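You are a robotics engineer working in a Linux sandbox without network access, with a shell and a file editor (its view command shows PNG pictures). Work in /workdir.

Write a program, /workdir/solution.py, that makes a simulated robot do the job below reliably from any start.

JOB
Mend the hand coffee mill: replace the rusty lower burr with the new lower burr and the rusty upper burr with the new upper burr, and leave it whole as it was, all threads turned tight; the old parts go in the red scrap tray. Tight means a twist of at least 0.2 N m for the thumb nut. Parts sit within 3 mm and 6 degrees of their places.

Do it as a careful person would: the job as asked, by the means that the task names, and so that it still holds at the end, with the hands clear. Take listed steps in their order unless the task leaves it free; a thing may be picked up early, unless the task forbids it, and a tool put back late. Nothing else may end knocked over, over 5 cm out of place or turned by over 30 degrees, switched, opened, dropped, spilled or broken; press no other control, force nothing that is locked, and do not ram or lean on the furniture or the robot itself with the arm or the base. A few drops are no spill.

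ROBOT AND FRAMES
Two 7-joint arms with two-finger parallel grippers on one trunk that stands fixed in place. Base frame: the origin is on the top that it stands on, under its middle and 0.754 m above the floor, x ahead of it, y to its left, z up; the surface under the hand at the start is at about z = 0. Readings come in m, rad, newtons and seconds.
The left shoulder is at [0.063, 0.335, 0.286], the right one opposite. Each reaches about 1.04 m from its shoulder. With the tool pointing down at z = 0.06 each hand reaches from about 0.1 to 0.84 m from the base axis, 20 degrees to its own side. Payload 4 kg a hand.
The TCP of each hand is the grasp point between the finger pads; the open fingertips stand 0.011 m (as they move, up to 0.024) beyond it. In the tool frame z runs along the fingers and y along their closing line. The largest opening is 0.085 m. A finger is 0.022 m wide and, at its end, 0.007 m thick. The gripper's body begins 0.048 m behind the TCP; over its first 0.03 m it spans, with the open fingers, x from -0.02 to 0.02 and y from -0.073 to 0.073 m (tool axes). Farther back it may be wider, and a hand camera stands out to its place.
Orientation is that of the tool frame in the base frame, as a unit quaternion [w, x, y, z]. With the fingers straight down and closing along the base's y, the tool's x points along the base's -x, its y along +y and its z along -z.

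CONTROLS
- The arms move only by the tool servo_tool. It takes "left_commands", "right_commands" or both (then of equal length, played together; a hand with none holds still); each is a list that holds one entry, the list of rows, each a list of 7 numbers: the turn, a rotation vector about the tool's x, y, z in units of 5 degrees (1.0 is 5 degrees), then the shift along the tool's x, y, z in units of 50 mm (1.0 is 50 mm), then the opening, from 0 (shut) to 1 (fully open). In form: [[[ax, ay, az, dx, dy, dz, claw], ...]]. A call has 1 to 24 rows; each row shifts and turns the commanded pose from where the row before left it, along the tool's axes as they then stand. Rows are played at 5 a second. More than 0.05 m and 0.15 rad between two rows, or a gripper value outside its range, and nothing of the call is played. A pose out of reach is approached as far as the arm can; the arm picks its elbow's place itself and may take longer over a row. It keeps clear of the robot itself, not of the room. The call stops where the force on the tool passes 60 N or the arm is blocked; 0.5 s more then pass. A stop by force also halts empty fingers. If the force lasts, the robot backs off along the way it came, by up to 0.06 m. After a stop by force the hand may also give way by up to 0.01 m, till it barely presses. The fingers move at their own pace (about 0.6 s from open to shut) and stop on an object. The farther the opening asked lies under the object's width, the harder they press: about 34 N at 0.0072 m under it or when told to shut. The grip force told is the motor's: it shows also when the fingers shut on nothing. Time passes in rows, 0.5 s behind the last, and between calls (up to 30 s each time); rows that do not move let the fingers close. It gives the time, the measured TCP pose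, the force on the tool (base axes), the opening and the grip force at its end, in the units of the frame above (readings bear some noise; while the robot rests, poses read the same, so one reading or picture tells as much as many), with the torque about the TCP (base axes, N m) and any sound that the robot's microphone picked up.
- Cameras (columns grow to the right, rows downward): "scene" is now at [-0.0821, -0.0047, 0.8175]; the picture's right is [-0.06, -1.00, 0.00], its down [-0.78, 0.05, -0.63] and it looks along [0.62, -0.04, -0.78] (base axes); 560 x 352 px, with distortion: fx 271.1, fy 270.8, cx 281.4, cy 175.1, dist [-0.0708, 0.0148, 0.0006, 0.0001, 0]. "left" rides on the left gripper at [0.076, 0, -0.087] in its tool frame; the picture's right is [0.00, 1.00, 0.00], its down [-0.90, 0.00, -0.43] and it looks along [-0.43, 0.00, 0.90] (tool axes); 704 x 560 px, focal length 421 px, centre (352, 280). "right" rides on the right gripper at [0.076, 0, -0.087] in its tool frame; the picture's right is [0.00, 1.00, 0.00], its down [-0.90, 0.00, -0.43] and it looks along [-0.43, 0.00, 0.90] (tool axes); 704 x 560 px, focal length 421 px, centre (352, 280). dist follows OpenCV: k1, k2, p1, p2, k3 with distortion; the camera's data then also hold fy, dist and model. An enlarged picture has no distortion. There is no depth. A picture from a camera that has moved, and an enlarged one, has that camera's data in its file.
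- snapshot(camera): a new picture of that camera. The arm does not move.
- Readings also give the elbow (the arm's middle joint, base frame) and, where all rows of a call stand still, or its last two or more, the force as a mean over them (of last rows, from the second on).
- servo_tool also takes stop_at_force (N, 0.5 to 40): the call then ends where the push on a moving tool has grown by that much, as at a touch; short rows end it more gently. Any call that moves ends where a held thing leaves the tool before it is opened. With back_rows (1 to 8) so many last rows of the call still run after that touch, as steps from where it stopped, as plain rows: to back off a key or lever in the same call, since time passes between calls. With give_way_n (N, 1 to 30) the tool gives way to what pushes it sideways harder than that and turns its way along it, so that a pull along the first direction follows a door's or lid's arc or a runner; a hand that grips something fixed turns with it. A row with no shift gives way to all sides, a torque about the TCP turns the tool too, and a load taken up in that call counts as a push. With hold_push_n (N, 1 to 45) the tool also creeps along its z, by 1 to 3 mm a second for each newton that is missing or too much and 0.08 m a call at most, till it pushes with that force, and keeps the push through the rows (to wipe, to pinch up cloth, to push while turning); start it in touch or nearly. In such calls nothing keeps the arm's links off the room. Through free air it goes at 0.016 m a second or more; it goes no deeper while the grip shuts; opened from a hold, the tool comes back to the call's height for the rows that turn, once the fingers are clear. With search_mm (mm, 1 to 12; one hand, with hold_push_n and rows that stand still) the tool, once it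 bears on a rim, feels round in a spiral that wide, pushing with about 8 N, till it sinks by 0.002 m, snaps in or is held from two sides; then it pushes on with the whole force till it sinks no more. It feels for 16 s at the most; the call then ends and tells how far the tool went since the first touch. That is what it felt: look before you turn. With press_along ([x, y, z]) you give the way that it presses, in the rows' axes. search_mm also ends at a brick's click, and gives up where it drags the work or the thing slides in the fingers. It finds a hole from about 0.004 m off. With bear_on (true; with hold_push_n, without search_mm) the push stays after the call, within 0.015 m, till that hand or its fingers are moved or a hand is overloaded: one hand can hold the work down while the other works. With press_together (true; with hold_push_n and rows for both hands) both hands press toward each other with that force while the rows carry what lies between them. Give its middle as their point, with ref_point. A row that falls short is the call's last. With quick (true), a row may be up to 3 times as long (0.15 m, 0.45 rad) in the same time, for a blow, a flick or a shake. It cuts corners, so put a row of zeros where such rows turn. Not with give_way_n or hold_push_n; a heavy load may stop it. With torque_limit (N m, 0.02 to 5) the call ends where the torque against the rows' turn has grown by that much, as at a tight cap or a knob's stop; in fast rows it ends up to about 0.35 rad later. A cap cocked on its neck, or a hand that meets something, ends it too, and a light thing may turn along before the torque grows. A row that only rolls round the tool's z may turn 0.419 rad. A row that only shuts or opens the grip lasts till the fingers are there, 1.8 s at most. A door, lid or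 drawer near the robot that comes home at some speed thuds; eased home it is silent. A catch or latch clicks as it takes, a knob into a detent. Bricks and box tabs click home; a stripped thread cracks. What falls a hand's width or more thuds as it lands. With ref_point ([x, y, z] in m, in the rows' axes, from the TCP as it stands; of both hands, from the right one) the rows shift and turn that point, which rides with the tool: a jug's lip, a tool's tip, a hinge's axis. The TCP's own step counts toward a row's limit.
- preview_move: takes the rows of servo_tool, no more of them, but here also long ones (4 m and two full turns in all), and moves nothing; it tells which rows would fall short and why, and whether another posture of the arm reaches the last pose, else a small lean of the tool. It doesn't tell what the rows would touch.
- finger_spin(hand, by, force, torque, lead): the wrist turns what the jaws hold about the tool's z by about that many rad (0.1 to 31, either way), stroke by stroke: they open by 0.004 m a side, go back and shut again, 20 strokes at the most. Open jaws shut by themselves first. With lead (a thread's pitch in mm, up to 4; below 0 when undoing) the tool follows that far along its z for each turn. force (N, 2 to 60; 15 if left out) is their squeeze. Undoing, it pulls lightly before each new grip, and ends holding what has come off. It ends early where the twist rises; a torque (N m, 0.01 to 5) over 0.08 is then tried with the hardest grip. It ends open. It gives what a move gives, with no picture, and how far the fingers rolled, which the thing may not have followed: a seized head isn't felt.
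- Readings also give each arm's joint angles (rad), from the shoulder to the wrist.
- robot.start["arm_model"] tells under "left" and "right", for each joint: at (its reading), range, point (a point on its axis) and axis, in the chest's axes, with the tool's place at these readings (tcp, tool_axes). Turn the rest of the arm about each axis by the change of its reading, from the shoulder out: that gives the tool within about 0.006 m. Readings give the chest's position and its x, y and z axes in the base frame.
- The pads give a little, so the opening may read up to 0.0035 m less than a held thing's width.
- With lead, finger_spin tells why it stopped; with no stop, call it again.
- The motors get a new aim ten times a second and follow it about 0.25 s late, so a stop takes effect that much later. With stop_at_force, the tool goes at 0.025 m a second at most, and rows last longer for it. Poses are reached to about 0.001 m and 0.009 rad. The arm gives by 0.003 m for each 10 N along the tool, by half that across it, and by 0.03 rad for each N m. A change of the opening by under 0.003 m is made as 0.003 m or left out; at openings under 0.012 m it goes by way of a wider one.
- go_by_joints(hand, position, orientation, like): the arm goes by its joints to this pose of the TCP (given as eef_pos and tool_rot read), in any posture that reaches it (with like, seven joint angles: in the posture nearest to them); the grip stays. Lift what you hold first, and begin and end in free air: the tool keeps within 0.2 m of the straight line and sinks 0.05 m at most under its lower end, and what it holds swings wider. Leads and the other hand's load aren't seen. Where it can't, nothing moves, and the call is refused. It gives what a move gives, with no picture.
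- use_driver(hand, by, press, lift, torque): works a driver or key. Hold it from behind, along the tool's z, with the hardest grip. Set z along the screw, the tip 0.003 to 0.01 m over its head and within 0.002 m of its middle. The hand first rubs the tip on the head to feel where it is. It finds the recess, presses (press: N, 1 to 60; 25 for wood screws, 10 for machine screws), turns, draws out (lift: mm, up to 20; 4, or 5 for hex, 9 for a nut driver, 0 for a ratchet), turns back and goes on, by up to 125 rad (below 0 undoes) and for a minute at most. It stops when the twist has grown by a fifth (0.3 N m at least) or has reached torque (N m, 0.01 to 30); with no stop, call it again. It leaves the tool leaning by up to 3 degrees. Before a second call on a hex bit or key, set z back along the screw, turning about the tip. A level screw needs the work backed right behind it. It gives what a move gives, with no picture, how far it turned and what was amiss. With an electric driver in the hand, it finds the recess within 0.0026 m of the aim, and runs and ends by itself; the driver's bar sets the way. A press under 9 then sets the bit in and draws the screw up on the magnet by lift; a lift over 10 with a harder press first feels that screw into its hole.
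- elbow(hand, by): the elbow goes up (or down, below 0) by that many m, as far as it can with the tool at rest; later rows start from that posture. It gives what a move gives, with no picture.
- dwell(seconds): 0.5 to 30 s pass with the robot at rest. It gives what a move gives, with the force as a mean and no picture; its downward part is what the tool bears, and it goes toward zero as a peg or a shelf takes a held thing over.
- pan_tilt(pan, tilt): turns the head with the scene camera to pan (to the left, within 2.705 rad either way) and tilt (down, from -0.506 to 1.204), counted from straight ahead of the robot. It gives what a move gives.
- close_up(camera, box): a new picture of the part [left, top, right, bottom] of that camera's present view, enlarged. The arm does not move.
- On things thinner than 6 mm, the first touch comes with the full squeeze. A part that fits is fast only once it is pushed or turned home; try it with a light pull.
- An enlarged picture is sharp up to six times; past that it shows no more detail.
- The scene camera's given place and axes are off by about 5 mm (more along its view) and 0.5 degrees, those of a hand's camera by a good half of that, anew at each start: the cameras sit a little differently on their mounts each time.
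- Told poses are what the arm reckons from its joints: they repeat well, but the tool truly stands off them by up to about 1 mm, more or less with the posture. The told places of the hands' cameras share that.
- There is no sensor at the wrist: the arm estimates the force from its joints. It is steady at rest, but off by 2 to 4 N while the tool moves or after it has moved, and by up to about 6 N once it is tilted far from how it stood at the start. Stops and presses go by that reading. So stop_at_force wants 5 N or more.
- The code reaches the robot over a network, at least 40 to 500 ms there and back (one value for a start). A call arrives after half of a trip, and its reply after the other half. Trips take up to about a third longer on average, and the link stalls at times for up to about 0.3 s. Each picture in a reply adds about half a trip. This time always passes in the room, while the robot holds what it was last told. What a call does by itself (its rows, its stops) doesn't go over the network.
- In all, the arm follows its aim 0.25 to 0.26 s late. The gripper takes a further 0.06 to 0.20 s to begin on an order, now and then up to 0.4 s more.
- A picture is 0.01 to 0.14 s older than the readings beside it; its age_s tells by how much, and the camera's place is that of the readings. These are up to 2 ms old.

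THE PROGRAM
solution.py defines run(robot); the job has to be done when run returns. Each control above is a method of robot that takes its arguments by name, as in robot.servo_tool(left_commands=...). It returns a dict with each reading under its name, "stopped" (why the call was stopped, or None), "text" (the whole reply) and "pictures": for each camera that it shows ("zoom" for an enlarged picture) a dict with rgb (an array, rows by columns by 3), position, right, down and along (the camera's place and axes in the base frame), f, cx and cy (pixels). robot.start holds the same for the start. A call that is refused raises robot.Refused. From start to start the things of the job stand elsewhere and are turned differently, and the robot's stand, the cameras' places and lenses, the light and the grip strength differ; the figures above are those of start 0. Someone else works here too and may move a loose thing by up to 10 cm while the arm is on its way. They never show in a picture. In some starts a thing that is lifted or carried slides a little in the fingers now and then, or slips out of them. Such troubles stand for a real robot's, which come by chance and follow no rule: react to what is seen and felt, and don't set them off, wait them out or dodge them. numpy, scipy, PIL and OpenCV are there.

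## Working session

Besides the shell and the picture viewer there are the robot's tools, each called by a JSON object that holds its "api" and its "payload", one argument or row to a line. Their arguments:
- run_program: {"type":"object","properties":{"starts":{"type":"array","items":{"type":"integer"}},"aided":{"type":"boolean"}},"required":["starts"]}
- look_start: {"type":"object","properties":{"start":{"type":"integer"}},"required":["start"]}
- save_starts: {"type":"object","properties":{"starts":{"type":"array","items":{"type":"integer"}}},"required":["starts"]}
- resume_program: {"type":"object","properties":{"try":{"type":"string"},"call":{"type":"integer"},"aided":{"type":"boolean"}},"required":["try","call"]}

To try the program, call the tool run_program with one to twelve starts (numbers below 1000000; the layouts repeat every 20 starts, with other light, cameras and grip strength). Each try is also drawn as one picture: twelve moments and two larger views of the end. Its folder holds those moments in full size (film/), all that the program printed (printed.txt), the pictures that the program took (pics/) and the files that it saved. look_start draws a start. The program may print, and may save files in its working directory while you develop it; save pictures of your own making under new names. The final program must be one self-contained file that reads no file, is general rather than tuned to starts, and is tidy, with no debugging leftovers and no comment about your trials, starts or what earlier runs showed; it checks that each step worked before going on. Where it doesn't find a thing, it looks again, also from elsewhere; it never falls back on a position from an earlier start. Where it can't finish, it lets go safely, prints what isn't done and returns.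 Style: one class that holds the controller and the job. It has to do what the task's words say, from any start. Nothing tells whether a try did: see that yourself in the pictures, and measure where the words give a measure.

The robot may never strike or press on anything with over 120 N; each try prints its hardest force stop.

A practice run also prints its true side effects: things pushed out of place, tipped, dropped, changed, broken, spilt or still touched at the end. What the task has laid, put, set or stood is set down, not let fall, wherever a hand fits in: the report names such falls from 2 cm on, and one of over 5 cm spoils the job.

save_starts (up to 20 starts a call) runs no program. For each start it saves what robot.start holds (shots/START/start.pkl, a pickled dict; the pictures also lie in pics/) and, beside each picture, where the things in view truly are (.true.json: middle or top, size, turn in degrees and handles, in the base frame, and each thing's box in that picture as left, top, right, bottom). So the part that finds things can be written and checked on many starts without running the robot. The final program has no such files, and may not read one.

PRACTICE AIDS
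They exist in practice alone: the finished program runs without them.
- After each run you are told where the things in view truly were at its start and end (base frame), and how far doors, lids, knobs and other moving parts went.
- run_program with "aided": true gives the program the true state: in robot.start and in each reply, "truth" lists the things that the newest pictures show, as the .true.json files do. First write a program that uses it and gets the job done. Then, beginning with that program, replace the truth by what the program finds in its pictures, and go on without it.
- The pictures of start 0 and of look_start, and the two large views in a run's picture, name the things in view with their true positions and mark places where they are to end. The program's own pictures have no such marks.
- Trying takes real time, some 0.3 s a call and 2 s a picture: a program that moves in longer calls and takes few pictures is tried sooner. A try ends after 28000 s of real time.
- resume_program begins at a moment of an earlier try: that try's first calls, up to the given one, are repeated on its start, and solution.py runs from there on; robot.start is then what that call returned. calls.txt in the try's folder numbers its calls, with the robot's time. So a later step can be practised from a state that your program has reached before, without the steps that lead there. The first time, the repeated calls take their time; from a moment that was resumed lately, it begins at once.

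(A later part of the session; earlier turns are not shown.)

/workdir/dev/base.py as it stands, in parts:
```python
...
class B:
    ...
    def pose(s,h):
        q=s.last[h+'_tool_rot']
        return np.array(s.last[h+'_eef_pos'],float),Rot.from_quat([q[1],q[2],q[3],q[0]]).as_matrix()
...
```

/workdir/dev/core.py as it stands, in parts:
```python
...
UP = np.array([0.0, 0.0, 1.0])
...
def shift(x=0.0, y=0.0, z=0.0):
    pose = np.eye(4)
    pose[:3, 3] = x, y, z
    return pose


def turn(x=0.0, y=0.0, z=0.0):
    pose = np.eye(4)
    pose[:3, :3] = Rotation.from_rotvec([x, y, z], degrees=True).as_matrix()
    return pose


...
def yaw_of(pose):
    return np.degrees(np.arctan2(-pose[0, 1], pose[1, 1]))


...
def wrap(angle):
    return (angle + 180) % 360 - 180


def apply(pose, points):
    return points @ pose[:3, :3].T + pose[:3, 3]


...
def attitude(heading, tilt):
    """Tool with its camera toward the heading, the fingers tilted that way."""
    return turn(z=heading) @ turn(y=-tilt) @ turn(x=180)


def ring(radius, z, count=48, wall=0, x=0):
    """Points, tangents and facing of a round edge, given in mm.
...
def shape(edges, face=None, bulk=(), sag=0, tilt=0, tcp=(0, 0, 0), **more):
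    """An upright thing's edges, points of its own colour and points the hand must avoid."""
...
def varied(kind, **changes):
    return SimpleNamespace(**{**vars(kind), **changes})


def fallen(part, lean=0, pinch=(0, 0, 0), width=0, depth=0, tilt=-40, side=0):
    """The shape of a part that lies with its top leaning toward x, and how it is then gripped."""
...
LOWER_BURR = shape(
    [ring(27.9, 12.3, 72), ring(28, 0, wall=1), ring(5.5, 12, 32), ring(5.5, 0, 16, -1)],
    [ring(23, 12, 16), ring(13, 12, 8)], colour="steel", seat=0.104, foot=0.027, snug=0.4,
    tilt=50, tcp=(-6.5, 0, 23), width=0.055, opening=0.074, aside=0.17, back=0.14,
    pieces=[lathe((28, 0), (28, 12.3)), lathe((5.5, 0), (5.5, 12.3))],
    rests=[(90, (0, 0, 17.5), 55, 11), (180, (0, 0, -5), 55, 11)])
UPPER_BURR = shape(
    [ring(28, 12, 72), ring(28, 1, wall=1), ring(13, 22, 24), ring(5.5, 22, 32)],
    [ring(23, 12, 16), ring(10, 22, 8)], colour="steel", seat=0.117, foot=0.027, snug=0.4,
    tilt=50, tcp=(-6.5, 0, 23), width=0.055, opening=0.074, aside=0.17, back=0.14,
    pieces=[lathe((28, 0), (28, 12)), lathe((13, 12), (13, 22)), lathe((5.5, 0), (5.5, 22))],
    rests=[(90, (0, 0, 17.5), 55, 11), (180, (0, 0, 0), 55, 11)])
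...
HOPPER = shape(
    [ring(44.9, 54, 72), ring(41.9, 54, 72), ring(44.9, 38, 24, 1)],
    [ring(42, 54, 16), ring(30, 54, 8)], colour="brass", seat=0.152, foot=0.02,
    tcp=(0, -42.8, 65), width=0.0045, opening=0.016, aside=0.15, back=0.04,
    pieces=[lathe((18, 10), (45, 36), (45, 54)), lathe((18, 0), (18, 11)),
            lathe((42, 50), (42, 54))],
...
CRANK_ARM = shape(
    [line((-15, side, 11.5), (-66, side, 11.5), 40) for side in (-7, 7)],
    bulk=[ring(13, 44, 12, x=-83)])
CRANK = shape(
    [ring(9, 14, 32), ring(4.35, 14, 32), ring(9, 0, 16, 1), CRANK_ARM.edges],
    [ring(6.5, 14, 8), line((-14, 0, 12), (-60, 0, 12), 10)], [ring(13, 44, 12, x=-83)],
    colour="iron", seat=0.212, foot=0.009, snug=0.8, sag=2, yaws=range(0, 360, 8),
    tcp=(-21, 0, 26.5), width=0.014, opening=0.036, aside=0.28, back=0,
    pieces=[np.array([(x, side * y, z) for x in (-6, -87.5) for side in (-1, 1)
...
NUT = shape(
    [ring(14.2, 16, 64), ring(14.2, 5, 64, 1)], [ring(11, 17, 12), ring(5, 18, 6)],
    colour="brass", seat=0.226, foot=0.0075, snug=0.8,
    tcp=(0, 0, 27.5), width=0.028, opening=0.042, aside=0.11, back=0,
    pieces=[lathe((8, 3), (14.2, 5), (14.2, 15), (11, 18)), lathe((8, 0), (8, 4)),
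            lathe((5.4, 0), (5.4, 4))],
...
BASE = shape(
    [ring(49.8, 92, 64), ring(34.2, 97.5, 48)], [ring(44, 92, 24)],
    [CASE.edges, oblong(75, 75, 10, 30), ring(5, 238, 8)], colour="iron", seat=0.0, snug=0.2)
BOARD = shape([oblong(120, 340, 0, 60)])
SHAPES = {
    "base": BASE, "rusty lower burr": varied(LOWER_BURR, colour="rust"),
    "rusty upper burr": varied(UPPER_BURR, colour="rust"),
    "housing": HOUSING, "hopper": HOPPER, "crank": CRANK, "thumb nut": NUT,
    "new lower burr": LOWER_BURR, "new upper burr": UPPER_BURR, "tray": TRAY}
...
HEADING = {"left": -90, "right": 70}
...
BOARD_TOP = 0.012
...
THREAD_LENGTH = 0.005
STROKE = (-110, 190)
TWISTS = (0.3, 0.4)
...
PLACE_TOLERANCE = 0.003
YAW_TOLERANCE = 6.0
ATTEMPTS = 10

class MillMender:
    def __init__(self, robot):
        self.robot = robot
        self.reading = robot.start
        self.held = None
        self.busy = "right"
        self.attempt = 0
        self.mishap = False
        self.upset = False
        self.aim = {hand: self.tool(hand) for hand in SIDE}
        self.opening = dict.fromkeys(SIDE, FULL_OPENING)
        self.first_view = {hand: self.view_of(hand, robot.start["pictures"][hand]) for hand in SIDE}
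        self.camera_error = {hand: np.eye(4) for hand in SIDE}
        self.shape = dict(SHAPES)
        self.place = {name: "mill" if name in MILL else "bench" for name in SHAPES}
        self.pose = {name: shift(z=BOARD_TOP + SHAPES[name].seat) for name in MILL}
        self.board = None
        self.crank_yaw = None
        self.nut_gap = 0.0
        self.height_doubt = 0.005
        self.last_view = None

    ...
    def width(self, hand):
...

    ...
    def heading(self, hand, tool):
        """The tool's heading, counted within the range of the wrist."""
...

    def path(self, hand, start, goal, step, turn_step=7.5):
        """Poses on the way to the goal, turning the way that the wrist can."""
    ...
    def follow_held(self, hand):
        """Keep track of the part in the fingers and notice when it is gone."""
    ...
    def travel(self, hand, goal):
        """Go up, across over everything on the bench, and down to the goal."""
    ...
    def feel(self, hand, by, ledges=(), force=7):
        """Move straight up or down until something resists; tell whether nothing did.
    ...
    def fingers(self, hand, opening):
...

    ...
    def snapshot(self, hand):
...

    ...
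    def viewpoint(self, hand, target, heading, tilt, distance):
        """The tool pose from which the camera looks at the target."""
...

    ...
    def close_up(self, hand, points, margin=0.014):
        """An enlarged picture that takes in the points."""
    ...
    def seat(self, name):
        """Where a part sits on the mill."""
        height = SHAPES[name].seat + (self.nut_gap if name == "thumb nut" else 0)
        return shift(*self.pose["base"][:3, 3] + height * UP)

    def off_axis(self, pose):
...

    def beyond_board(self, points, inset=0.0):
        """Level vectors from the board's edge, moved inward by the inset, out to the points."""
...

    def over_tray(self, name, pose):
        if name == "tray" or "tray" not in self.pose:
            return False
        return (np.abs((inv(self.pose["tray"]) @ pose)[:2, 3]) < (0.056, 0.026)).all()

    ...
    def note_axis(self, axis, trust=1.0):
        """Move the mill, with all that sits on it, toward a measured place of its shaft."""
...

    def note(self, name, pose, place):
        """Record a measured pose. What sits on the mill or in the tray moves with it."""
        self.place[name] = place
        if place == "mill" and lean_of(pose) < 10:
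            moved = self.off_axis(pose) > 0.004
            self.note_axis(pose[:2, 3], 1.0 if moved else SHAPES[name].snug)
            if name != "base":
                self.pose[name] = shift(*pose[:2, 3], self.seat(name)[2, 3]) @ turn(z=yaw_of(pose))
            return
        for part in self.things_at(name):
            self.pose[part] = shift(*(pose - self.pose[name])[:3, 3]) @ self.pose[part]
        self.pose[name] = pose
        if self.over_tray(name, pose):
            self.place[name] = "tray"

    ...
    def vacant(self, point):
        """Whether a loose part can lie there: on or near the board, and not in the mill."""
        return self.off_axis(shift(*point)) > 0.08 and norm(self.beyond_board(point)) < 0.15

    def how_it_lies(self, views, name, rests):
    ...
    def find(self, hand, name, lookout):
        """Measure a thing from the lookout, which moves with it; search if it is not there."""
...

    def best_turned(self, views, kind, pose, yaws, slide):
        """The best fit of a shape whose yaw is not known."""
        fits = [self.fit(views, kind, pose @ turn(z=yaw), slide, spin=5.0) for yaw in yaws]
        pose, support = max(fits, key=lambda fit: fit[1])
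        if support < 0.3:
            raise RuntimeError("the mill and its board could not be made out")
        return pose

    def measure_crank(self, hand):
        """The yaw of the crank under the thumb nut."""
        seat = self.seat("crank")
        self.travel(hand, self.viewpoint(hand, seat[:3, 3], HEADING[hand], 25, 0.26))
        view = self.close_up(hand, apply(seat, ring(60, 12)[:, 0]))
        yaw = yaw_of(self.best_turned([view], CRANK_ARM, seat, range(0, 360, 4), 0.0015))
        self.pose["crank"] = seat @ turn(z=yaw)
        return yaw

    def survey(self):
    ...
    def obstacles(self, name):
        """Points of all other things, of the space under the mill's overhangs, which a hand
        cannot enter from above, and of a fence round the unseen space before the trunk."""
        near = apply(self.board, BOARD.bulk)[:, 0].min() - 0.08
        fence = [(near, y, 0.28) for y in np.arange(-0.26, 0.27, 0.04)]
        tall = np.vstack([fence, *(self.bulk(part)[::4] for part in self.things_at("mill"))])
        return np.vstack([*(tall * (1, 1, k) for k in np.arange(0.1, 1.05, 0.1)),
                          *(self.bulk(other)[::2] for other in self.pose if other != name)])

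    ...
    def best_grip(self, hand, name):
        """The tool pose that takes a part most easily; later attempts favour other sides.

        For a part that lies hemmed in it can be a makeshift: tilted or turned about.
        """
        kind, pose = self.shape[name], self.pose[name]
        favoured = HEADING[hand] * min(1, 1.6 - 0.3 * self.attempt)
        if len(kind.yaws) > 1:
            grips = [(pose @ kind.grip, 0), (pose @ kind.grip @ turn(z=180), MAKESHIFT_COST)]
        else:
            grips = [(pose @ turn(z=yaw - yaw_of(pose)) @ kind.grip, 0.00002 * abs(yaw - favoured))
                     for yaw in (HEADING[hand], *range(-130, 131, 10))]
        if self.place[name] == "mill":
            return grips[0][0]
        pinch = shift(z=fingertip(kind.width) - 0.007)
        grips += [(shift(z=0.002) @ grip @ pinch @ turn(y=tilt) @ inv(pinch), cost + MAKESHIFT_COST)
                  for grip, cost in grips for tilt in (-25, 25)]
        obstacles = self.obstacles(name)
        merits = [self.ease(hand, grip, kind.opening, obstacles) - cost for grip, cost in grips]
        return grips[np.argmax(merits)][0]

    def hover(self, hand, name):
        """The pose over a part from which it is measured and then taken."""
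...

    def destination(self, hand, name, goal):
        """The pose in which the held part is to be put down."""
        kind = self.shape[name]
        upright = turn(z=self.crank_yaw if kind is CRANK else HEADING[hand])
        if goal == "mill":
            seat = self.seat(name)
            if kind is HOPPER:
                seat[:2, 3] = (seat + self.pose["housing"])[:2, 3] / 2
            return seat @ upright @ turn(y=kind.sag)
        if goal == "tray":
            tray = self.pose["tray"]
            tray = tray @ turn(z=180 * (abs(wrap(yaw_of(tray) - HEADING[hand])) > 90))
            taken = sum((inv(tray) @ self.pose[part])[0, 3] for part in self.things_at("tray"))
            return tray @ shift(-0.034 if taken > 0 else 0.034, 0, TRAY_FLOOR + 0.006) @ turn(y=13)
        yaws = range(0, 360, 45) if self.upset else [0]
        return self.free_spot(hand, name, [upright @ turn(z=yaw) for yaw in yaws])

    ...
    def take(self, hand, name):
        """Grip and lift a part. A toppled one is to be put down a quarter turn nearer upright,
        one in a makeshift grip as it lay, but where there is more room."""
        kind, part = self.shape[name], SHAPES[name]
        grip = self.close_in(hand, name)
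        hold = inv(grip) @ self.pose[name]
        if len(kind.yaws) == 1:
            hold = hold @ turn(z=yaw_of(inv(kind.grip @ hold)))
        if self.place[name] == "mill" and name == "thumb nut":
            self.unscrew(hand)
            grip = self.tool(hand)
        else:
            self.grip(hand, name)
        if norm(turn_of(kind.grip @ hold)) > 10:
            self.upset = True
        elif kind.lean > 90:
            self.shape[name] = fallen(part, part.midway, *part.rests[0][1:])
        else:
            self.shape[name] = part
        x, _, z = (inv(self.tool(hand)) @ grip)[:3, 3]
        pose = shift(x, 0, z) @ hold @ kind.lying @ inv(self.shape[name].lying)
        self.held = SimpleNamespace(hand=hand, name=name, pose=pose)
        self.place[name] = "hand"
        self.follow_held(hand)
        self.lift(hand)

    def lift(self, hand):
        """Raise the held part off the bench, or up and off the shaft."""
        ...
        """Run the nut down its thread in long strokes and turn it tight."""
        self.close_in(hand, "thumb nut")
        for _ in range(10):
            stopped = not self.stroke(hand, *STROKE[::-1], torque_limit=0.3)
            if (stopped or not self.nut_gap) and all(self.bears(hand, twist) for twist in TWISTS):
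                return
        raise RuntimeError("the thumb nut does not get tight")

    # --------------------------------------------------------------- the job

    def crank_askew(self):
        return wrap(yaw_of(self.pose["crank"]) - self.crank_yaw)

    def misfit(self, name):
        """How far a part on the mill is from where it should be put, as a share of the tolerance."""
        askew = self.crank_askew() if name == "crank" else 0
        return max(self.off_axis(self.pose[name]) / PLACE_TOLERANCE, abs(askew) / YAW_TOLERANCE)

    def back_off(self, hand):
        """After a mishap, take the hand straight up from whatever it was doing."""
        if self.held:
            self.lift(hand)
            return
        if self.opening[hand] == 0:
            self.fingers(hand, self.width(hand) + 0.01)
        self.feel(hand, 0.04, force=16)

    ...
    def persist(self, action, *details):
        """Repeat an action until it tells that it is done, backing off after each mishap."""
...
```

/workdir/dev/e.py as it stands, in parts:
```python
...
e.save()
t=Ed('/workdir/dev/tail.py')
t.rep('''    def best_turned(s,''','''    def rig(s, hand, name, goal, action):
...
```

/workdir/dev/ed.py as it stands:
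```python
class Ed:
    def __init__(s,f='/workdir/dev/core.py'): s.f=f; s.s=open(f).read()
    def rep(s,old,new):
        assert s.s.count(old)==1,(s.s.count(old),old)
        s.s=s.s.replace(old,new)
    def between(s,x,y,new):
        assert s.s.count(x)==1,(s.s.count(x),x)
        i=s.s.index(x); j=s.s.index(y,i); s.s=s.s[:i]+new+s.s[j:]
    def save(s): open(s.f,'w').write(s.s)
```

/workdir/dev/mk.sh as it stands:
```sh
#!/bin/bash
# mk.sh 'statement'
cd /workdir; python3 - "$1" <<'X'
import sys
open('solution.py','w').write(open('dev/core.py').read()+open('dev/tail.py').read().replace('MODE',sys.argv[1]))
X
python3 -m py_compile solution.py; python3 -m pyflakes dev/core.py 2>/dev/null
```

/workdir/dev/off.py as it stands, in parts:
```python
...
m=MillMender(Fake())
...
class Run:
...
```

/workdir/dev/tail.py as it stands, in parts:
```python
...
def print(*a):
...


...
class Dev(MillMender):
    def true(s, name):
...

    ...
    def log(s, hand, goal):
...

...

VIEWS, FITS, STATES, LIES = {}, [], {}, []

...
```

```bash
cd /workdir/dev; cp core.py core_019.py; python3 - <<'X'
from ed import Ed
e=Ed()
# places where the parts first sat
e.rep('''        self.board = None
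''','''        self.home = {}
        self.board = None
''')
e.rep('''            moved = self.off_axis(pose) > 0.004
            self.note_axis(pose[:2, 3], 1.0 if moved else SHAPES[name].snug)
''','''            moved = self.off_axis(pose) > 0.005
            by = (pose - self.pose["base"])[:2, 3] * moved
            self.home = {part: place + by for part, place in self.home.items()}
            self.note_axis(pose[:2, 3], 1.0 if moved else SHAPES[name].snug)
''')
e.rep('''        """Where a part sits on the mill."""
        height = SHAPES[name].seat + (self.nut_gap if name == "thumb nut" else 0)
        return shift(*self.pose["base"][:3, 3] + height * UP)
''','''        """Where a part belongs: where it was first seen on the mill, else round the shaft."""
        height = BOARD_TOP + SHAPES[name].seat + (self.nut_gap if name == "thumb nut" else 0)
        return shift(*self.home.get(name, self.pose["base"][:2, 3]), height)
''')
e.rep('''        if self.place[name] == "mill" and name == "thumb nut":
''','''        if self.place[name] == "mill":
            self.home.setdefault(name, self.pose[name][:2, 3].copy())
        if self.place[name] == "mill" and name == "thumb nut":
''')
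e.rep('''        upright = turn(z=self.crank_yaw if kind is CRANK else HEADING[hand])
        if goal == "mill":
            seat = self.seat(name)
            if kind is HOPPER:
                seat[:2, 3] = (seat + self.pose["housing"])[:2, 3] / 2
            return seat @ upright @ turn(y=kind.sag)
''','''        upright = turn(z=self.crank_yaw + CRANK_DRAG if kind is CRANK else HEADING[hand])
        if goal == "mill":
            return self.seat(name) @ upright @ turn(y=kind.sag)
''')
e.between('''    def crank_askew(self):''','''    def back_off(''','''    def misfit(self, name):
        """How far the middle of a part is from its place on the mill, in tolerances."""
        yaw, middle = (self.crank_yaw, CRANK_MIDDLE) if name == "crank" else (0, np.zeros(3))
        miss = apply(self.pose[name], middle) - apply(self.seat(name) @ turn(z=yaw), middle)
        return norm(miss[:2]) / PLACE_TOLERANCE

''')
e.rep('''YAW_TOLERANCE = 6.0
''','')
e.rep('''STROKE = (-110''','''CRANK_MIDDLE = np.array([-0.044, 0.0, 0.0])
CRANK_DRAG = 0.7
STROKE = (-110''')
e.rep('''    "base": BASE, "rusty lower burr": varied(LOWER_BURR, colour="rust"),
    "rusty upper burr": varied(UPPER_BURR, colour="rust"),
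''','''    "base": BASE, "rusty lower burr": varied(LOWER_BURR, colour="rust", snug=0),
    "rusty upper burr": varied(UPPER_BURR, colour="rust", snug=0),
''')
# fence
e.rep('''        """Whether a loose part can lie there: on or near the board, and not in the mill."""
        return self.off_axis(shift(*point)) > 0.08 and norm(self.beyond_board(point)) < 0.15
''','''        """Whether a loose part can be had there: on or near the board, and not in the mill."""
        return (self.off_axis(shift(*point)) > 0.08 and norm(self.beyond_board(point)) < 0.15
                and point[0] > self.fence())
''')
e.rep('''        near = apply(self.board, BOARD.bulk)[:, 0].min() - 0.08
        fence = [(near, y, 0.28) for y in np.arange(-0.26, 0.27, 0.04)]
''','''        fence = [(self.fence(), y, 0.28) for y in np.arange(-0.26, 0.27, 0.04)]
''')
e.rep('''    def over_tray(self''','''    def fence(self):
        """The x at which the free space before the board ends."""
        return apply(self.board, BOARD.bulk)[:, 0].min() - 0.08

    def over_tray(self''')
e.rep('''    def measure_crank(self, hand):
        """The yaw of the crank under the thumb nut."""
        seat = self.seat("crank")
        self.travel(hand, self.viewpoint(hand, seat[:3, 3], HEADING[hand], 25, 0.26))
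        view = self.close_up(hand, apply(seat, ring(60, 12)[:, 0]))
        yaw = yaw_of(self.best_turned([view], CRANK_ARM, seat, range(0, 360, 4), 0.0015))
        self.pose["crank"] = seat @ turn(z=yaw)
        return yaw
''','''    def top_view(self, hand):
        """A picture of the mill from straight above."""
        seat = self.seat("crank")
        self.travel(hand, self.viewpoint(hand, seat[:3, 3], HEADING[hand], 25, 0.26))
        return self.close_up(hand, apply(seat, ring(60, 12)[:, 0]))

    def measure_crank(self, hand):
        """The yaw of the crank under the thumb nut."""
        seat, view = self.seat("crank"), self.top_view(hand)
        yaw = yaw_of(self.best_turned([view], CRANK_ARM, seat, range(0, 360, 3), 0.0007))
        self.pose["crank"] = seat @ turn(z=yaw)
        return yaw
''')
e.rep('''    # --------------------------------------------------------------- the job
''','''    def fish_out(self, hand, side, out=0.004, opening=0.033):
        name = "thumb nut"
        self.opening[hand] = opening
        grip = (self.seat("hopper") @ turn(z=side) @ shift(out, 0, 0.042)
                @ attitude(180 * (abs(wrap(side - 40)) > 90), 0))
        self.travel(hand, shift(z=0.08) @ grip)
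        self.feel(hand, -0.08, [0.06, 0.07, 0.08], force=6)
        self.fingers(hand, 0.0)
        if self.width(hand) < 0.014:
            raise RuntimeError("the fingers did not close on the thumb nut")
        self.shape[name] = fallen(NUT, 90, (0, 0, 9), 28, 2, 0)
        self.held = SimpleNamespace(hand=hand, name=name, pose=inv(self.shape[name].grip))
        self.place[name] = "hand"
        self.follow_held(hand)
        self.lift(hand)

    # --------------------------------------------------------------- the job
''')
e.save()
t=Ed('/workdir/dev/tail.py')
t.rep('''    def best_turned(s''','''    def fishing(s):
        rng = np.random.default_rng(int(s.robot.start["pictures"]["scene"]["rgb"].sum()))
        s.persist(s.survey)
        hand, name = "right", "thumb nut"
        s.top_view(hand)
        s.opening[hand] = NUT.opening
        s.find(hand, name, lambda: s.hover(hand, name))
        s.take(hand, name)
        axis = s.pose["base"][:2, 3]
        for k in range(16):
            try:
                if s.held:
                    a, r = rng.uniform(0, 6.3), rng.uniform(0.012, 0.032)
                    if k == 0:
                        a = rng.uniform(2.5, 6.9)
                    s.travel(hand, shift(*axis + r * np.array([np.cos(a), np.sin(a)]), 0.31) @ attitude(s.heading(hand, s.aim[hand]), 0))
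                    s.held = None
                    s.fingers(hand, 0.042)
                s.opening[hand] = 0.042
                v = s.top_view(hand)
                t = s.robot.truth.get(name)
                print("NUT", k, v.n, s.true(name))
                if not t or t["centre"][2] < 0.15 or t["centre"][2] > 0.215:
                    if t and t["centre"][2] > 0.215:
                        s.place[name], s.pose[name], s.shape[name] = "mill", s.seat(name), NUT
                        s.find(hand, name, lambda: s.hover(hand, name))
                        s.take(hand, name)
                        continue
                    s.place[name], s.shape[name] = "bench", NUT
                    s.pose[name] = shift(*(t["centre"][:2] if t else axis), BOARD_TOP)
                    s.upset = True
                    if not s.persist(s.bring, hand, name, "bench"):
                        return
                    s.take(hand, name)
                    continue
                if s.place["crank"] == "mill":
                    s.place[name], s.pose[name] = "hopper", s.seat("hopper")
                    s.persist(s.bring, hand, "crank", "bench")
                    continue
                d = np.array(t["centre"][:2]) - axis
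                side = np.degrees(np.arctan2(d[1], d[0])) + rng.uniform(-8, 8)
                s.fish_out(hand, side, *FISH)
                s.snapshot(hand)
                print("FISHED", round(side), s.width(hand), s.true(name))
            except (RuntimeError, s.robot.Refused) as error:
                print("Mishap", error)
                s.back_off(hand)
                s.top_view(hand)
                print("LEFT", s.true(name), s.true("hopper"))

    def best_turned(s''')
t.rep('''VIEWS, FITS, STATES, LIES = {}''','''FISH = ()
VIEWS, FITS, STATES, LIES = {}''')
t.save()
X
python3 - <<'X'
import sys,glob,re
sys.path.insert(0,'/workdir/dev')
from off import *
for d in sorted(glob.glob('/workdir/runs/019_*')):
    r=Run(os.path.basename(d)); L=open(d+'/log.txt').read()
    ns=sorted({f[0][0] for f in r.fits if f[1]=='board' and abs(f[2][2,3]-0.224)<1e-3})
    out=[]
    for n in ns:
        v=r.view(n); g=[f for f in r.fits if f[0]==[n]][0][2]; seat=shift(*g[:3,3]); res=[]
        for step,slide in ((4,0.0015),(3,0.0007),(3,0.0004)):
            res.append(round(yaw_of(m.best_turned([v],CRANK_ARM,seat,range(0,360,step),slide)),1))
        out.append((res,v.truth['mill crank']['yaw']-180))
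    print(os.path.basename(d),*[f'{np.array(a)} {b}' for a,b in out])
X
```

```text
019_start55 [-89.9 -89.9 -89.9] -90.0 [-89.7 -89.8 -89.4] -90.0
019_start58 [-90.3 -90.2 -89.9] -90.0
019_start63 [-90.3 -90.2 -90.2] -90.0 [-90.7 -90.7 -90.7] -90.0
019_start64 [-90.1 -90.1 -89.5] -90.0 [-87.1 -87.7 -87.7] -88.0
019_start65 [-90.  -89.9 -89.9] -90.0 [-90.6 -90.4 -90.6] -91.0
019_start66 [-90.2 -90.3 -90.2] -90.0 [-90.  -90.1 -89.8] -90.0
019_start67 [-90.  -90.  -89.6] -90.0 [-94.1 -94.2 -94.2] -94.0
019_start69 [-90.6 -90.6 -90.9] -90.0 [-90.6 -92.1 -91.8] -92.0
019_start71 [-89.8 -89.8 -89.6] -90.0 [-90.1 -90.1 -89.9] -90.0
019_start72 [-90.2 -90.4 -89.8] -90.0 [-90.7 -90.6 -90.4] -90.0
019_start73 [-90.3 -90.2 -90.2] -90.0 [-89.6 -89.6 -89.7] -89.0
019_start76 [-89.9 -89.9 -89.6] -90.0 [-90.6 -90.6 -90.5] -91.0
```

```bash
cd /workdir; dev/mk.sh 'm.fishing()'
```

```text
(no output)
```

{"api": "run_program", "payload": {
  "starts": [0,1,2,4,6],
  "aided": true
}}

```text
start 0: the program ran to its end; ended at 680 s after 283 calls; force stops 0; side effects: mill nut on the floor; picture: runs/020_start0/film.png
truly, at the start (base frame, m): new lower burr middle [0.486, -0.175, 0.019], turned 176.0 degrees; new upper burr middle [0.545, -0.25, 0.023], turned 90.0 degrees; burr housing middle [0.505, 0.02, 0.139], turned 90.0 degrees; bean hopper middle [0.505, 0.02, 0.191], turned 90.0 degrees; mill crank middle [0.505, 0.064, 0.246], turned 90.0 degrees; thumb nut middle [0.505, 0.02, 0.247], turned 90.0 degrees; rusty upper burr middle [0.505, 0.02, 0.14], turned 90.0 degrees; mill scrap top [0.545, 0.275, 0.016], turned 90.0 degrees; coffee mill leaflet middle [0.175, 0.02, 0.133], turned 90.0 degrees; coffee mill base middle [0.508, 0.02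, 0.131], turned 90.0 degrees
truly, at the end (base frame, m): new lower burr middle [0.486, -0.175, 0.019], turned 176.0 degrees; new upper burr middle [0.545, -0.25, 0.023], turned 90.0 degrees; burr housing middle [0.506, 0.022, 0.139], turned 90.0 degrees; bean hopper middle [0.506, 0.022, 0.191], turned 90.0 degrees; mill crank middle [0.386, -0.217, 0.033], turned 90.0 degrees; thumb nut middle [0.698, -0.836, -0.736], turned 84.0 degrees; rusty upper burr middle [0.505, 0.02, 0.14], turned 90.0 degrees; mill scrap top [0.545, 0.275, 0.016], turned 90.0 degrees; red scrap tray middle [0.545, 0.275, 0.025], turned 90.0 degrees
93, 0.028, 0.191] [0.175, 0.206] yaw -125.0 tilt 90
FISHED 140 0.0276  TRUE [0.494, 0.029, 0.277] [0.262, 0.293] yaw -131.0 tilt 90
NUT 2 124  TRUE [0.494, 0.028, 0.188] [0.169, 0.207] yaw -121.0 tilt 90
FISHED 147 0.0281  TRUE [0.493, 0.027, 0.275] [0.256, 0.294] yaw -122.0 tilt 90
NUT 3 139  TRUE [0.52, 0.011, 0.194] [0.176, 0.211] yaw -41.0 tilt 132
FISHED -29 0.0276  TRUE [0.52, 0.011, 0.278] [0.26, 0.296] yaw -42.0 tilt 131
NUT 4 154  TRUE [0.512, 0.008, 0.192] [0.175, 0.21] yaw 27.0 tilt 90
FISHED -52 0.0288  TRUE [0.513, 0.008, 0.275] [0.258, 0.292] yaw 29.0 tilt 90
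NUT 5 167  TRUE [0.487, 0.02, 0.192] [0.172, 0.212] yaw 41.0 tilt 137
FISHED -186 0.0272  TRUE [0.488, 0.021, 0.279] [0.258, 0.299] yaw 39.0 tilt 134
NUT 6 180  TRUE [0.51, 0.04, 0.193] [0.174, 0.211] yaw -29.0 tilt 48
FISHED 70 0.0268  TRUE [0.512, 0.039, 0.278] [0.259, 0.297] yaw -30.0 tilt 50
NUT 7 191  TRUE [0.522, 0.019, 0.194] [0.177, 0.21] yaw 179.0 tilt 135
FISHED -5 0.0272  TRUE [0.522, 0.018, 0.279] [0.261, 0.296] yaw 178.0 tilt 133
NUT 8 204  TRUE [0.518, 0.034, 0.197] [0.184, 0.211] yaw 86.0 tilt 18
FISHED 39 0.026  TRUE [0.52, 0.031, 0.279] [0.269, 0.289] yaw 80.0 tilt 3
NUT 9 215  TRUE [0.504, 0.039, 0.198] [0.184, 0.213] yaw -131.0 tilt 163
Mishap the fingers did not close on the thumb nut
LEFT  TRUE [0.505, 0.037, 0.191] [0.172, 0.21] yaw -119.0 tilt 131  TRUE [0.505, 0.023, 0.191] [0.164, 0.218] yaw 90.0 tilt 0
NUT 10 226  TRUE [0.505, 0.037, 0.191] [0.172, 0.21] yaw -119.0 tilt 131
FISHED 83 0.0276  TRUE [0.507, 0.036, 0.279] [0.26, 0.297] yaw -117.0 tilt 128
NUT 11 237  TRUE [0.522, 0.028, 0.194] [0.178, 0.21] yaw 67.0 tilt 23
Mishap the fingers did not close on the thumb nut
LEFT  TRUE [0.524, 0.024, 0.197] [0.176, 0.218] yaw 17.0 tilt 103  TRUE [0.507, 0.022, 0.191] [0.164, 0.218] yaw 90.0 tilt 0
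NUT 12 250  TRUE [0.524, 0.024, 0.197] [0.176, 0.218] yaw 17.0 tilt 103
FISHED 14 0.014  TRUE [0.526, 0.023, 0.282] [0.263, 0.302] yaw 22.0 tilt 90
NUT 13 263  TRUE [0.698, -0.836, -0.736] [-0.753, -0.719] yaw 84.0 tilt 90
Mishap: it found no way there; nothing moved.
Mishap: it found no way there; nothing moved.
Mishap: it found no way there; nothing moved.
Mishap: it found no way there; nothing moved.
Mishap: it found no way there; nothing moved.
Mishap: it found no way there; nothing moved.
Mishap: it found no way there; nothing moved.
Mishap: it found no way there; nothing moved.
Mishap: it found no way there; nothing moved.
Mishap: it found no way there; nothing moved.

start 1: the program ran to its end; ended at 497 s after 218 calls; force stops 0; side effects: mill nut on the floor; picture: runs/020_start1/film.png
truly, at the start (base frame, m): new lower burr middle [0.674, -0.278, 0.013], turned -77.0 degrees; new upper burr middle [0.595, -0.3, 0.023], turned 90.0 degrees; burr housing middle [0.555, -0.03, 0.139], turned 90.0 degrees; bean hopper middle [0.555, -0.03, 0.191], turned 90.0 degrees; mill crank middle [0.555, 0.014, 0.246], turned 90.0 degrees; thumb nut middle [0.555, -0.03, 0.247], turned 90.0 degrees; mill scrap top [0.595, 0.225, 0.016], turned 90.0 degrees; coffee mill leaflet middle [0.225, -0.03, 0.133], turned 90.0 degrees; coffee mill base middle [0.558, -0.03, 0.131], turned 90.0 degrees; oak work board middle [0.53, -0.03, 0.006], turned 90.0 degrees
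truly, at the end (base frame, m): new lower burr middle [0.674, -0.278, 0.013], turned -77.0 degrees; new upper burr middle [0.595, -0.3, 0.023], turned 90.0 degrees; burr housing middle [0.556, -0.032, 0.139], turned 90.0 degrees; bean hopper middle [0.555, -0.032, 0.191], turned 86.0 degrees; mill crank middle [0.474, -0.266, 0.033], turned 90.0 degrees; thumb nut middle [1.758, -0.951, -0.741], turned -150.0 degrees; rusty upper burr middle [0.555, -0.03, 0.14], turned 90.0 degrees; mill scrap top [0.595, 0.225, 0.016], turned 90.0 degrees; red scrap tray middle [0.595, 0.225, 0.025], turned 90.0 degrees
NUT 0 83  TRUE [0.57, -0.032, 0.196] [0.176, 0.215] yaw 58.0 tilt 101
NUT 1 108  TRUE [0.57, -0.032, 0.196] [0.176, 0.215] yaw 56.0 tilt 102
FISHED -14 0.0276  TRUE [0.569, -0.034, 0.278] [0.258, 0.299] yaw 51.0 tilt 107
NUT 2 121  TRUE [0.567, -0.037, 0.194] [0.176, 0.213] yaw 51.0 tilt 91
FISHED -25 0.0276  TRUE [0.567, -0.036, 0.28] [0.261, 0.299] yaw 57.0 tilt 90
NUT 3 136  TRUE [0.542, -0.026, 0.191] [0.172, 0.21] yaw 74.0 tilt 90
FISHED 169 0.0281  TRUE [0.541, -0.027, 0.276] [0.257, 0.295] yaw 76.0 tilt 90
NUT 4 149  TRUE [0.541, -0.029, 0.191] [0.173, 0.21] yaw -95.0 tilt 90
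FISHED 179 0.0284  TRUE [0.54, -0.03, 0.277] [0.259, 0.295] yaw -95.0 tilt 90
NUT 5 162  TRUE [0.562, -0.048, 0.197] [0.179, 0.215] yaw -63.0 tilt 80
FISHED -74 0.0184  TRUE [0.561, -0.048, 0.286] [0.269, 0.303] yaw -62.0 tilt 91
NUT 6 173  TRUE [0.562, -0.05, 0.199] [0.178, 0.22] yaw 86.0 tilt 124
Mishap the fingers did not close on the thumb nut
LEFT  TRUE [0.564, -0.048, 0.197] [0.177, 0.217] yaw 75.0 tilt 103  TRUE [0.556, -0.033, 0.191] [0.164, 0.218] yaw 90.0 tilt 0
NUT 7 186  TRUE [0.564, -0.048, 0.197] [0.177, 0.217] yaw 75.0 tilt 103
FISHED -69 0.0144  TRUE [0.563, -0.053, 0.286] [0.27, 0.302] yaw 90.0 tilt 91
NUT 8 199  TRUE [1.758, -0.951, -0.741] [-0.75, -0.732] yaw -150.0 tilt 0
Mishap: it found no way there; nothing moved.
Mishap: it found no way there; nothing moved.
Mishap: it found no way there; nothing moved.
Mishap: it found no way there; nothing moved.
Mishap: it found no way there; nothing moved.
Mishap: it found no way there; nothing moved.
Mishap: it found no way there; nothing moved.
Mishap: it found no way there; nothing moved.
Mishap: it found no way there; nothing moved.
Mishap: it found no way there; nothing moved.

start 2: the program ran to its end; ended at 734 s after 369 calls; force stops 0; side effects: mill nut is still touched; picture: runs/020_start2/film.png
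truly, at the start (base frame, m): new lower burr middle [0.711, -0.258, 0.007], turned 14.0 degrees; new upper burr middle [0.595, -0.3, 0.023], turned 90.0 degrees; burr housing middle [0.555, -0.03, 0.139], turned 90.0 degrees; bean hopper middle [0.555, -0.03, 0.191], turned 90.0 degrees; mill crank middle [0.555, 0.014, 0.246], turned 90.0 degrees; thumb nut middle [0.555, -0.03, 0.247], turned 90.0 degrees; mill scrap top [0.595, 0.225, 0.016], turned 90.0 degrees; coffee mill leaflet middle [0.225, -0.03, 0.133], turned 90.0 degrees; coffee mill base middle [0.558, -0.03, 0.131], turned 90.0 degrees; oak work board middle [0.53, -0.03, 0.006], turned 90.0 degrees; icing tip middle [0.18, -0.33, 0.019], turned 99.0 degrees; red scrap tray middle [0.595, 0.225, 0.025], turned 90.0 degrees
truly, at the end (base frame, m): new lower burr middle [0.711, -0.258, 0.007], turned 14.0 degrees; new upper burr middle [0.595, -0.3, 0.023], turned 90.0 degrees; burr housing middle [0.554, -0.029, 0.139], turned 90.0 degrees; bean hopper middle [0.555, -0.029, 0.191], turned 90.0 degrees; mill crank middle [0.475, -0.266, 0.033], turned 90.0 degrees; thumb nut middle [0.576, -0.026, 0.278], turned 130.0 degrees; rusty upper burr middle [0.555, -0.03, 0.14], turned 90.0 degrees; mill scrap top [0.592, -0.152, 0.024], turned 22.0 degrees; coffee mill base middle [0.558, -0.03, 0.131], turned 90.0 degrees; oak work board middle [0.53, -0.03, 0.006], turned 90.0 degrees; red scrap tray middle [0.592, -0.153, 0.033], turned 22.0 degrees; coffee mill leaflet middle [0.225, -0.03, 0.133], turned 90.0 degrees
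009, 0.043] yaw -97.0 tilt 90
LIES [255] thumb nut True 0 [ 534.8 -240.3   12.4] lean 1.4 yaw 0.0 [(0.51, 90, -111), (0.43, 180, 0), (0.77, 0, 0)] cpu 2 TRUE [0.534, -0.24, 0.021] [0.012, 0.03] yaw 137.0 tilt 0
Mishap the fingers met something above the thumb nut
LEFT  TRUE [0.534, -0.24, 0.021] [0.012, 0.03] yaw 137.0 tilt 0  TRUE [0.554, -0.028, 0.191] [0.164, 0.218] yaw 91.0 tilt 0
NUT 10 269  TRUE [0.534, -0.24, 0.021] [0.012, 0.03] yaw 137.0 tilt 0
LIES [273] thumb nut True 0 [ 534.7 -240.9   12.3] lean 1.7 yaw -0.0 [(0.48, 90, -110), (0.4, 180, 0), (0.73, 0, 0)] cpu 2 TRUE [0.534, -0.24, 0.021] [0.012, 0.03] yaw 137.0 tilt 0
Mishap the fingers met something above the thumb nut
LEFT  TRUE [0.534, -0.24, 0.021] [0.012, 0.03] yaw 137.0 tilt 0  TRUE [0.554, -0.028, 0.191] [0.164, 0.218] yaw 91.0 tilt 0
NUT 11 287  TRUE [0.534, -0.24, 0.021] [0.012, 0.03] yaw 137.0 tilt 0
LIES [291] thumb nut True 0 [ 535.5 -240.2   12.5] lean 4.0 yaw 0.0 [(0.46, 90, -20), (0.34, 180, 0), (0.72, 0, 0)] cpu 2 TRUE [0.534, -0.24, 0.021] [0.012, 0.03] yaw 137.0 tilt 0
Mishap the fingers met something above the thumb nut
LEFT  TRUE [0.534, -0.24, 0.021] [0.012, 0.03] yaw 137.0 tilt 0  TRUE [0.554, -0.028, 0.191] [0.164, 0.218] yaw 91.0 tilt 0
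NUT 12 305  TRUE [0.534, -0.24, 0.021] [0.012, 0.03] yaw 137.0 tilt 0
LIES [309] thumb nut True 0 [ 534.8 -240.2   12.6] lean 1.3 yaw 0.0 [(0.51, 90, -97), (0.43, 180, 0), (0.79, 0, 0)] cpu 2 TRUE [0.534, -0.24, 0.021] [0.012, 0.03] yaw 137.0 tilt 0
Mishap the fingers met something above the thumb nut
LEFT  TRUE [0.534, -0.24, 0.021] [0.012, 0.03] yaw 137.0 tilt 0  TRUE [0.554, -0.028, 0.191] [0.164, 0.218] yaw 91.0 tilt 0
NUT 13 323  TRUE [0.534, -0.24, 0.021] [0.012, 0.03] yaw 137.0 tilt 0
LIES [327] thumb nut True 0 [ 534.9 -240.1   12.5] lean 2.3 yaw 0.0 [(0.48, 90, -98), (0.43, 180, 0), (0.77, 0, 0)] cpu 2 TRUE [0.534, -0.24, 0.021] [0.012, 0.03] yaw 137.0 tilt 0
Mishap the fingers met something above the thumb nut
LEFT  TRUE [0.534, -0.24, 0.021] [0.012, 0.03] yaw 137.0 tilt 0  TRUE [0.554, -0.028, 0.191] [0.164, 0.218] yaw 91.0 tilt 0
NUT 14 341  TRUE [0.534, -0.24, 0.021] [0.012, 0.03] yaw 137.0 tilt 0
LIES [345] thumb nut True 0 [ 534.8 -240.5   12.9] lean 1.3 yaw 0.0 [(0.49, 90, -110), (0.44, 180, 0), (0.75, 0, 0)] cpu 2 TRUE [0.534, -0.24, 0.021] [0.012, 0.03] yaw 137.0 tilt 0
NUT 15 361  TRUE [0.575, -0.025, 0.194] [0.174, 0.215] yaw 130.0 tilt 46
FISHED 12 0.0272  TRUE [0.576, -0.026, 0.278] [0.257, 0.299] yaw 130.0 tilt 48

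start 4: the program ran to its end; ended at 317 s after 143 calls; force stops 0; side effects: none; picture: runs/020_start4/film.png
truly, at the start (base frame, m): new lower burr middle [0.46, -0.247, 0.019], turned -100.0 degrees; new upper burr middle [0.545, -0.25, 0.023], turned 90.0 degrees; burr housing middle [0.505, 0.02, 0.139], turned 90.0 degrees; bean hopper middle [0.505, 0.02, 0.191], turned 90.0 degrees; mill crank middle [0.505, 0.064, 0.246], turned 90.0 degrees; thumb nut middle [0.505, 0.02, 0.247], turned 90.0 degrees; rusty upper burr middle [0.505, 0.02, 0.14], turned 90.0 degrees; mill scrap top [0.545, 0.275, 0.016], turned 90.0 degrees; coffee mill leaflet middle [0.175, 0.02, 0.133], turned 90.0 degrees; coffee mill base middle [0.508, 0.02, 0.131], turned 90.0 degrees
truly, at the end (base frame, m): new lower burr middle [0.46, -0.247, 0.019], turned -100.0 degrees; new upper burr middle [0.545, -0.25, 0.023], turned 90.0 degrees; burr housing middle [0.506, 0.019, 0.139], turned 89.0 degrees; bean hopper middle [0.507, 0.018, 0.191], turned 89.0 degrees; mill crank middle [0.563, -0.126, 0.025], turned -102.0 degrees; thumb nut middle [0.516, 0.006, 0.192], turned -81.0 degrees; rusty upper burr middle [0.505, 0.02, 0.14], turned 90.0 degrees; mill scrap top [0.545, 0.275, 0.016], turned 90.0 degrees; red scrap tray middle [0.545, 0.275, 0.025], turned 90.0 degrees; coffee mill base middle [0.508, 0.02, 0.131], turned 90.0 degrees; oak work board middle [0.48, 0.02, 0.006], turned 90.0 degrees
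NUT 0 84  TRUE [0.516, 0.006, 0.192] [0.173, 0.211] yaw -80.0 tilt 140
Mishap: the crank slipped out of the fingers.
LIES [104] crank True 160 [441.8 -81.4  15.7] lean 9.7 yaw -77.3 [(0.48, 0, 180), (0.43, 80, -90), (0.72, 160, -77)] cpu 10 TRUE [0.441, -0.084, 0.028] [-0.004, 0.059] yaw -77.0 tilt 169
Mishap: it found no way there; nothing moved.
Mishap: it found no way there; nothing moved.
Mishap: it found no way there; nothing moved.
Mishap: it found no way there; nothing moved.
Mishap: it found no way there; nothing moved.
Mishap: it found no way there; nothing moved.
Mishap: it found no way there; nothing moved.
Mishap: it found no way there; nothing moved.
Mishap it found no way there; nothing moved
, k)(**kw); s.n += 1
           ~~~~~~~~~~~~^^
Refused: it found no way there; nothing moved

start 6: the program ran to its end; ended at 609 s after 300 calls; force stops 0; side effects: mill nut is still touched; picture: runs/020_start6/film.png
truly, at the start (base frame, m): new lower burr middle [0.518, -0.262, 0.019], turned -162.0 degrees; new upper burr middle [0.595, -0.3, 0.023], turned 90.0 degrees; burr housing middle [0.555, -0.03, 0.139], turned 90.0 degrees; bean hopper middle [0.555, -0.03, 0.191], turned 90.0 degrees; mill crank middle [0.555, 0.014, 0.246], turned 90.0 degrees; thumb nut middle [0.555, -0.03, 0.247], turned 90.0 degrees; mill scrap top [0.595, 0.225, 0.016], turned 90.0 degrees; coffee mill leaflet middle [0.225, -0.03, 0.133], turned 90.0 degrees; coffee mill base middle [0.558, -0.03, 0.131], turned 90.0 degrees; oak work board middle [0.53, -0.03, 0.006], turned 90.0 degrees; icing tip middle [0.18, -0.33, 0.019], turned 99.0 degrees; red scrap tray middle [0.595, 0.225, 0.025], turned 90.0 degrees
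truly, at the end (base frame, m): new lower burr middle [0.518, -0.262, 0.019], turned -162.0 degrees; new upper burr middle [0.595, -0.3, 0.023], turned 90.0 degrees; burr housing middle [0.555, -0.03, 0.139], turned 90.0 degrees; bean hopper middle [0.554, -0.03, 0.191], turned 90.0 degrees; mill crank middle [0.436, -0.265, 0.033], turned 91.0 degrees; thumb nut middle [0.537, -0.025, 0.286], turned -15.0 degrees; rusty upper burr middle [0.555, -0.03, 0.14], turned 90.0 degrees; mill scrap top [0.595, 0.225, 0.016], turned 90.0 degrees; coffee mill base middle [0.558, -0.03, 0.131], turned 90.0 degrees; oak work board middle [0.53, -0.03, 0.006], turned 90.0 degrees; red scrap tray middle [0.595, 0.225, 0.025], turned 90.0 degrees; coffee mill leaflet middle [0.225, -0.03, 0.133], turned 90.0 degrees
0.192] [0.172, 0.213] yaw 88.0 tilt 131
NUT 1 109  TRUE [0.57, -0.022, 0.192] [0.172, 0.213] yaw 88.0 tilt 131
FISHED 22 0.0272  TRUE [0.57, -0.024, 0.278] [0.258, 0.299] yaw 88.0 tilt 131
NUT 2 122  TRUE [0.559, -0.014, 0.191] [0.174, 0.209] yaw 73.0 tilt 129
FISHED 78 0.0272  TRUE [0.558, -0.014, 0.277] [0.26, 0.294] yaw 75.0 tilt 132
NUT 3 133  TRUE [0.555, -0.013, 0.194] [0.175, 0.212] yaw -126.0 tilt 50
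Mishap the fingers did not close on the thumb nut
LEFT  TRUE [0.549, -0.012, 0.195] [0.179, 0.212] yaw -94.0 tilt 86  TRUE [0.556, -0.027, 0.191] [0.164, 0.218] yaw 90.0 tilt 0
NUT 4 144  TRUE [0.549, -0.012, 0.195] [0.179, 0.212] yaw -94.0 tilt 86
FISHED 113 0.0184  TRUE [0.548, -0.012, 0.283] [0.266, 0.299] yaw -73.0 tilt 91
NUT 5 157  TRUE [0.541, -0.032, 0.191] [0.172, 0.21] yaw 104.0 tilt 90
FISHED -177 0.0284  TRUE [0.54, -0.031, 0.276] [0.256, 0.295] yaw 101.0 tilt 90
NUT 6 170  TRUE [0.541, -0.026, 0.189] [0.171, 0.208] yaw 80.0 tilt 90
FISHED 171 0.028  TRUE [0.541, -0.028, 0.275] [0.256, 0.293] yaw 80.0 tilt 90
NUT 7 183  TRUE [0.542, -0.025, 0.188] [0.174, 0.203] yaw 74.0 tilt 90
FISHED 152 0.028  TRUE [0.54, -0.022, 0.274] [0.26, 0.288] yaw -127.0 tilt 90
NUT 8 198  TRUE [0.566, -0.042, 0.197] [0.177, 0.217] yaw 156.0 tilt 52
Mishap the fingers did not close on the thumb nut
LEFT  TRUE [0.57, -0.042, 0.195] [0.174, 0.217] yaw 131.0 tilt 73  TRUE [0.557, -0.032, 0.191] [0.164, 0.218] yaw 90.0 tilt 0
NUT 9 213  TRUE [0.57, -0.042, 0.195] [0.174, 0.217] yaw 131.0 tilt 73
FISHED -42 0.018  TRUE [0.57, -0.044, 0.286] [0.266, 0.306] yaw 139.0 tilt 91
NUT 10 228  TRUE [0.568, -0.024, 0.191] [0.174, 0.208] yaw -58.0 tilt 90
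FISHED 19 0.0284  TRUE [0.568, -0.025, 0.273] [0.256, 0.29] yaw -65.0 tilt 90
NUT 11 241  TRUE [0.548, -0.012, 0.199] [0.179, 0.219] yaw -44.0 tilt 69
FISHED 117 0.0176  TRUE [0.546, -0.013, 0.287] [0.268, 0.307] yaw -62.0 tilt 91
NUT 12 254  TRUE [0.539, -0.026, 0.197] [0.178, 0.216] yaw 148.0 tilt 50
FISHED 171 0.0248  TRUE [0.535, -0.027, 0.284] [0.267, 0.301] yaw 155.0 tilt 48
NUT 13 267  TRUE [0.551, -0.011, 0.199] [0.179, 0.218] yaw -72.0 tilt 102
FISHED 107 0.0176  TRUE [0.549, -0.012, 0.288] [0.27, 0.306] yaw -72.0 tilt 91
NUT 14 278  TRUE [0.568, -0.024, 0.191] [0.171, 0.211] yaw -68.0 tilt 90
FISHED 28 0.0284  TRUE [0.567, -0.024, 0.276] [0.256, 0.295] yaw -66.0 tilt 90
NUT 15 291  TRUE [0.537, -0.023, 0.197] [0.18, 0.215] yaw -19.0 tilt 92
FISHED 163 0.018  TRUE [0.537, -0.025, 0.286] [0.269, 0.303] yaw -15.0 tilt 91
```

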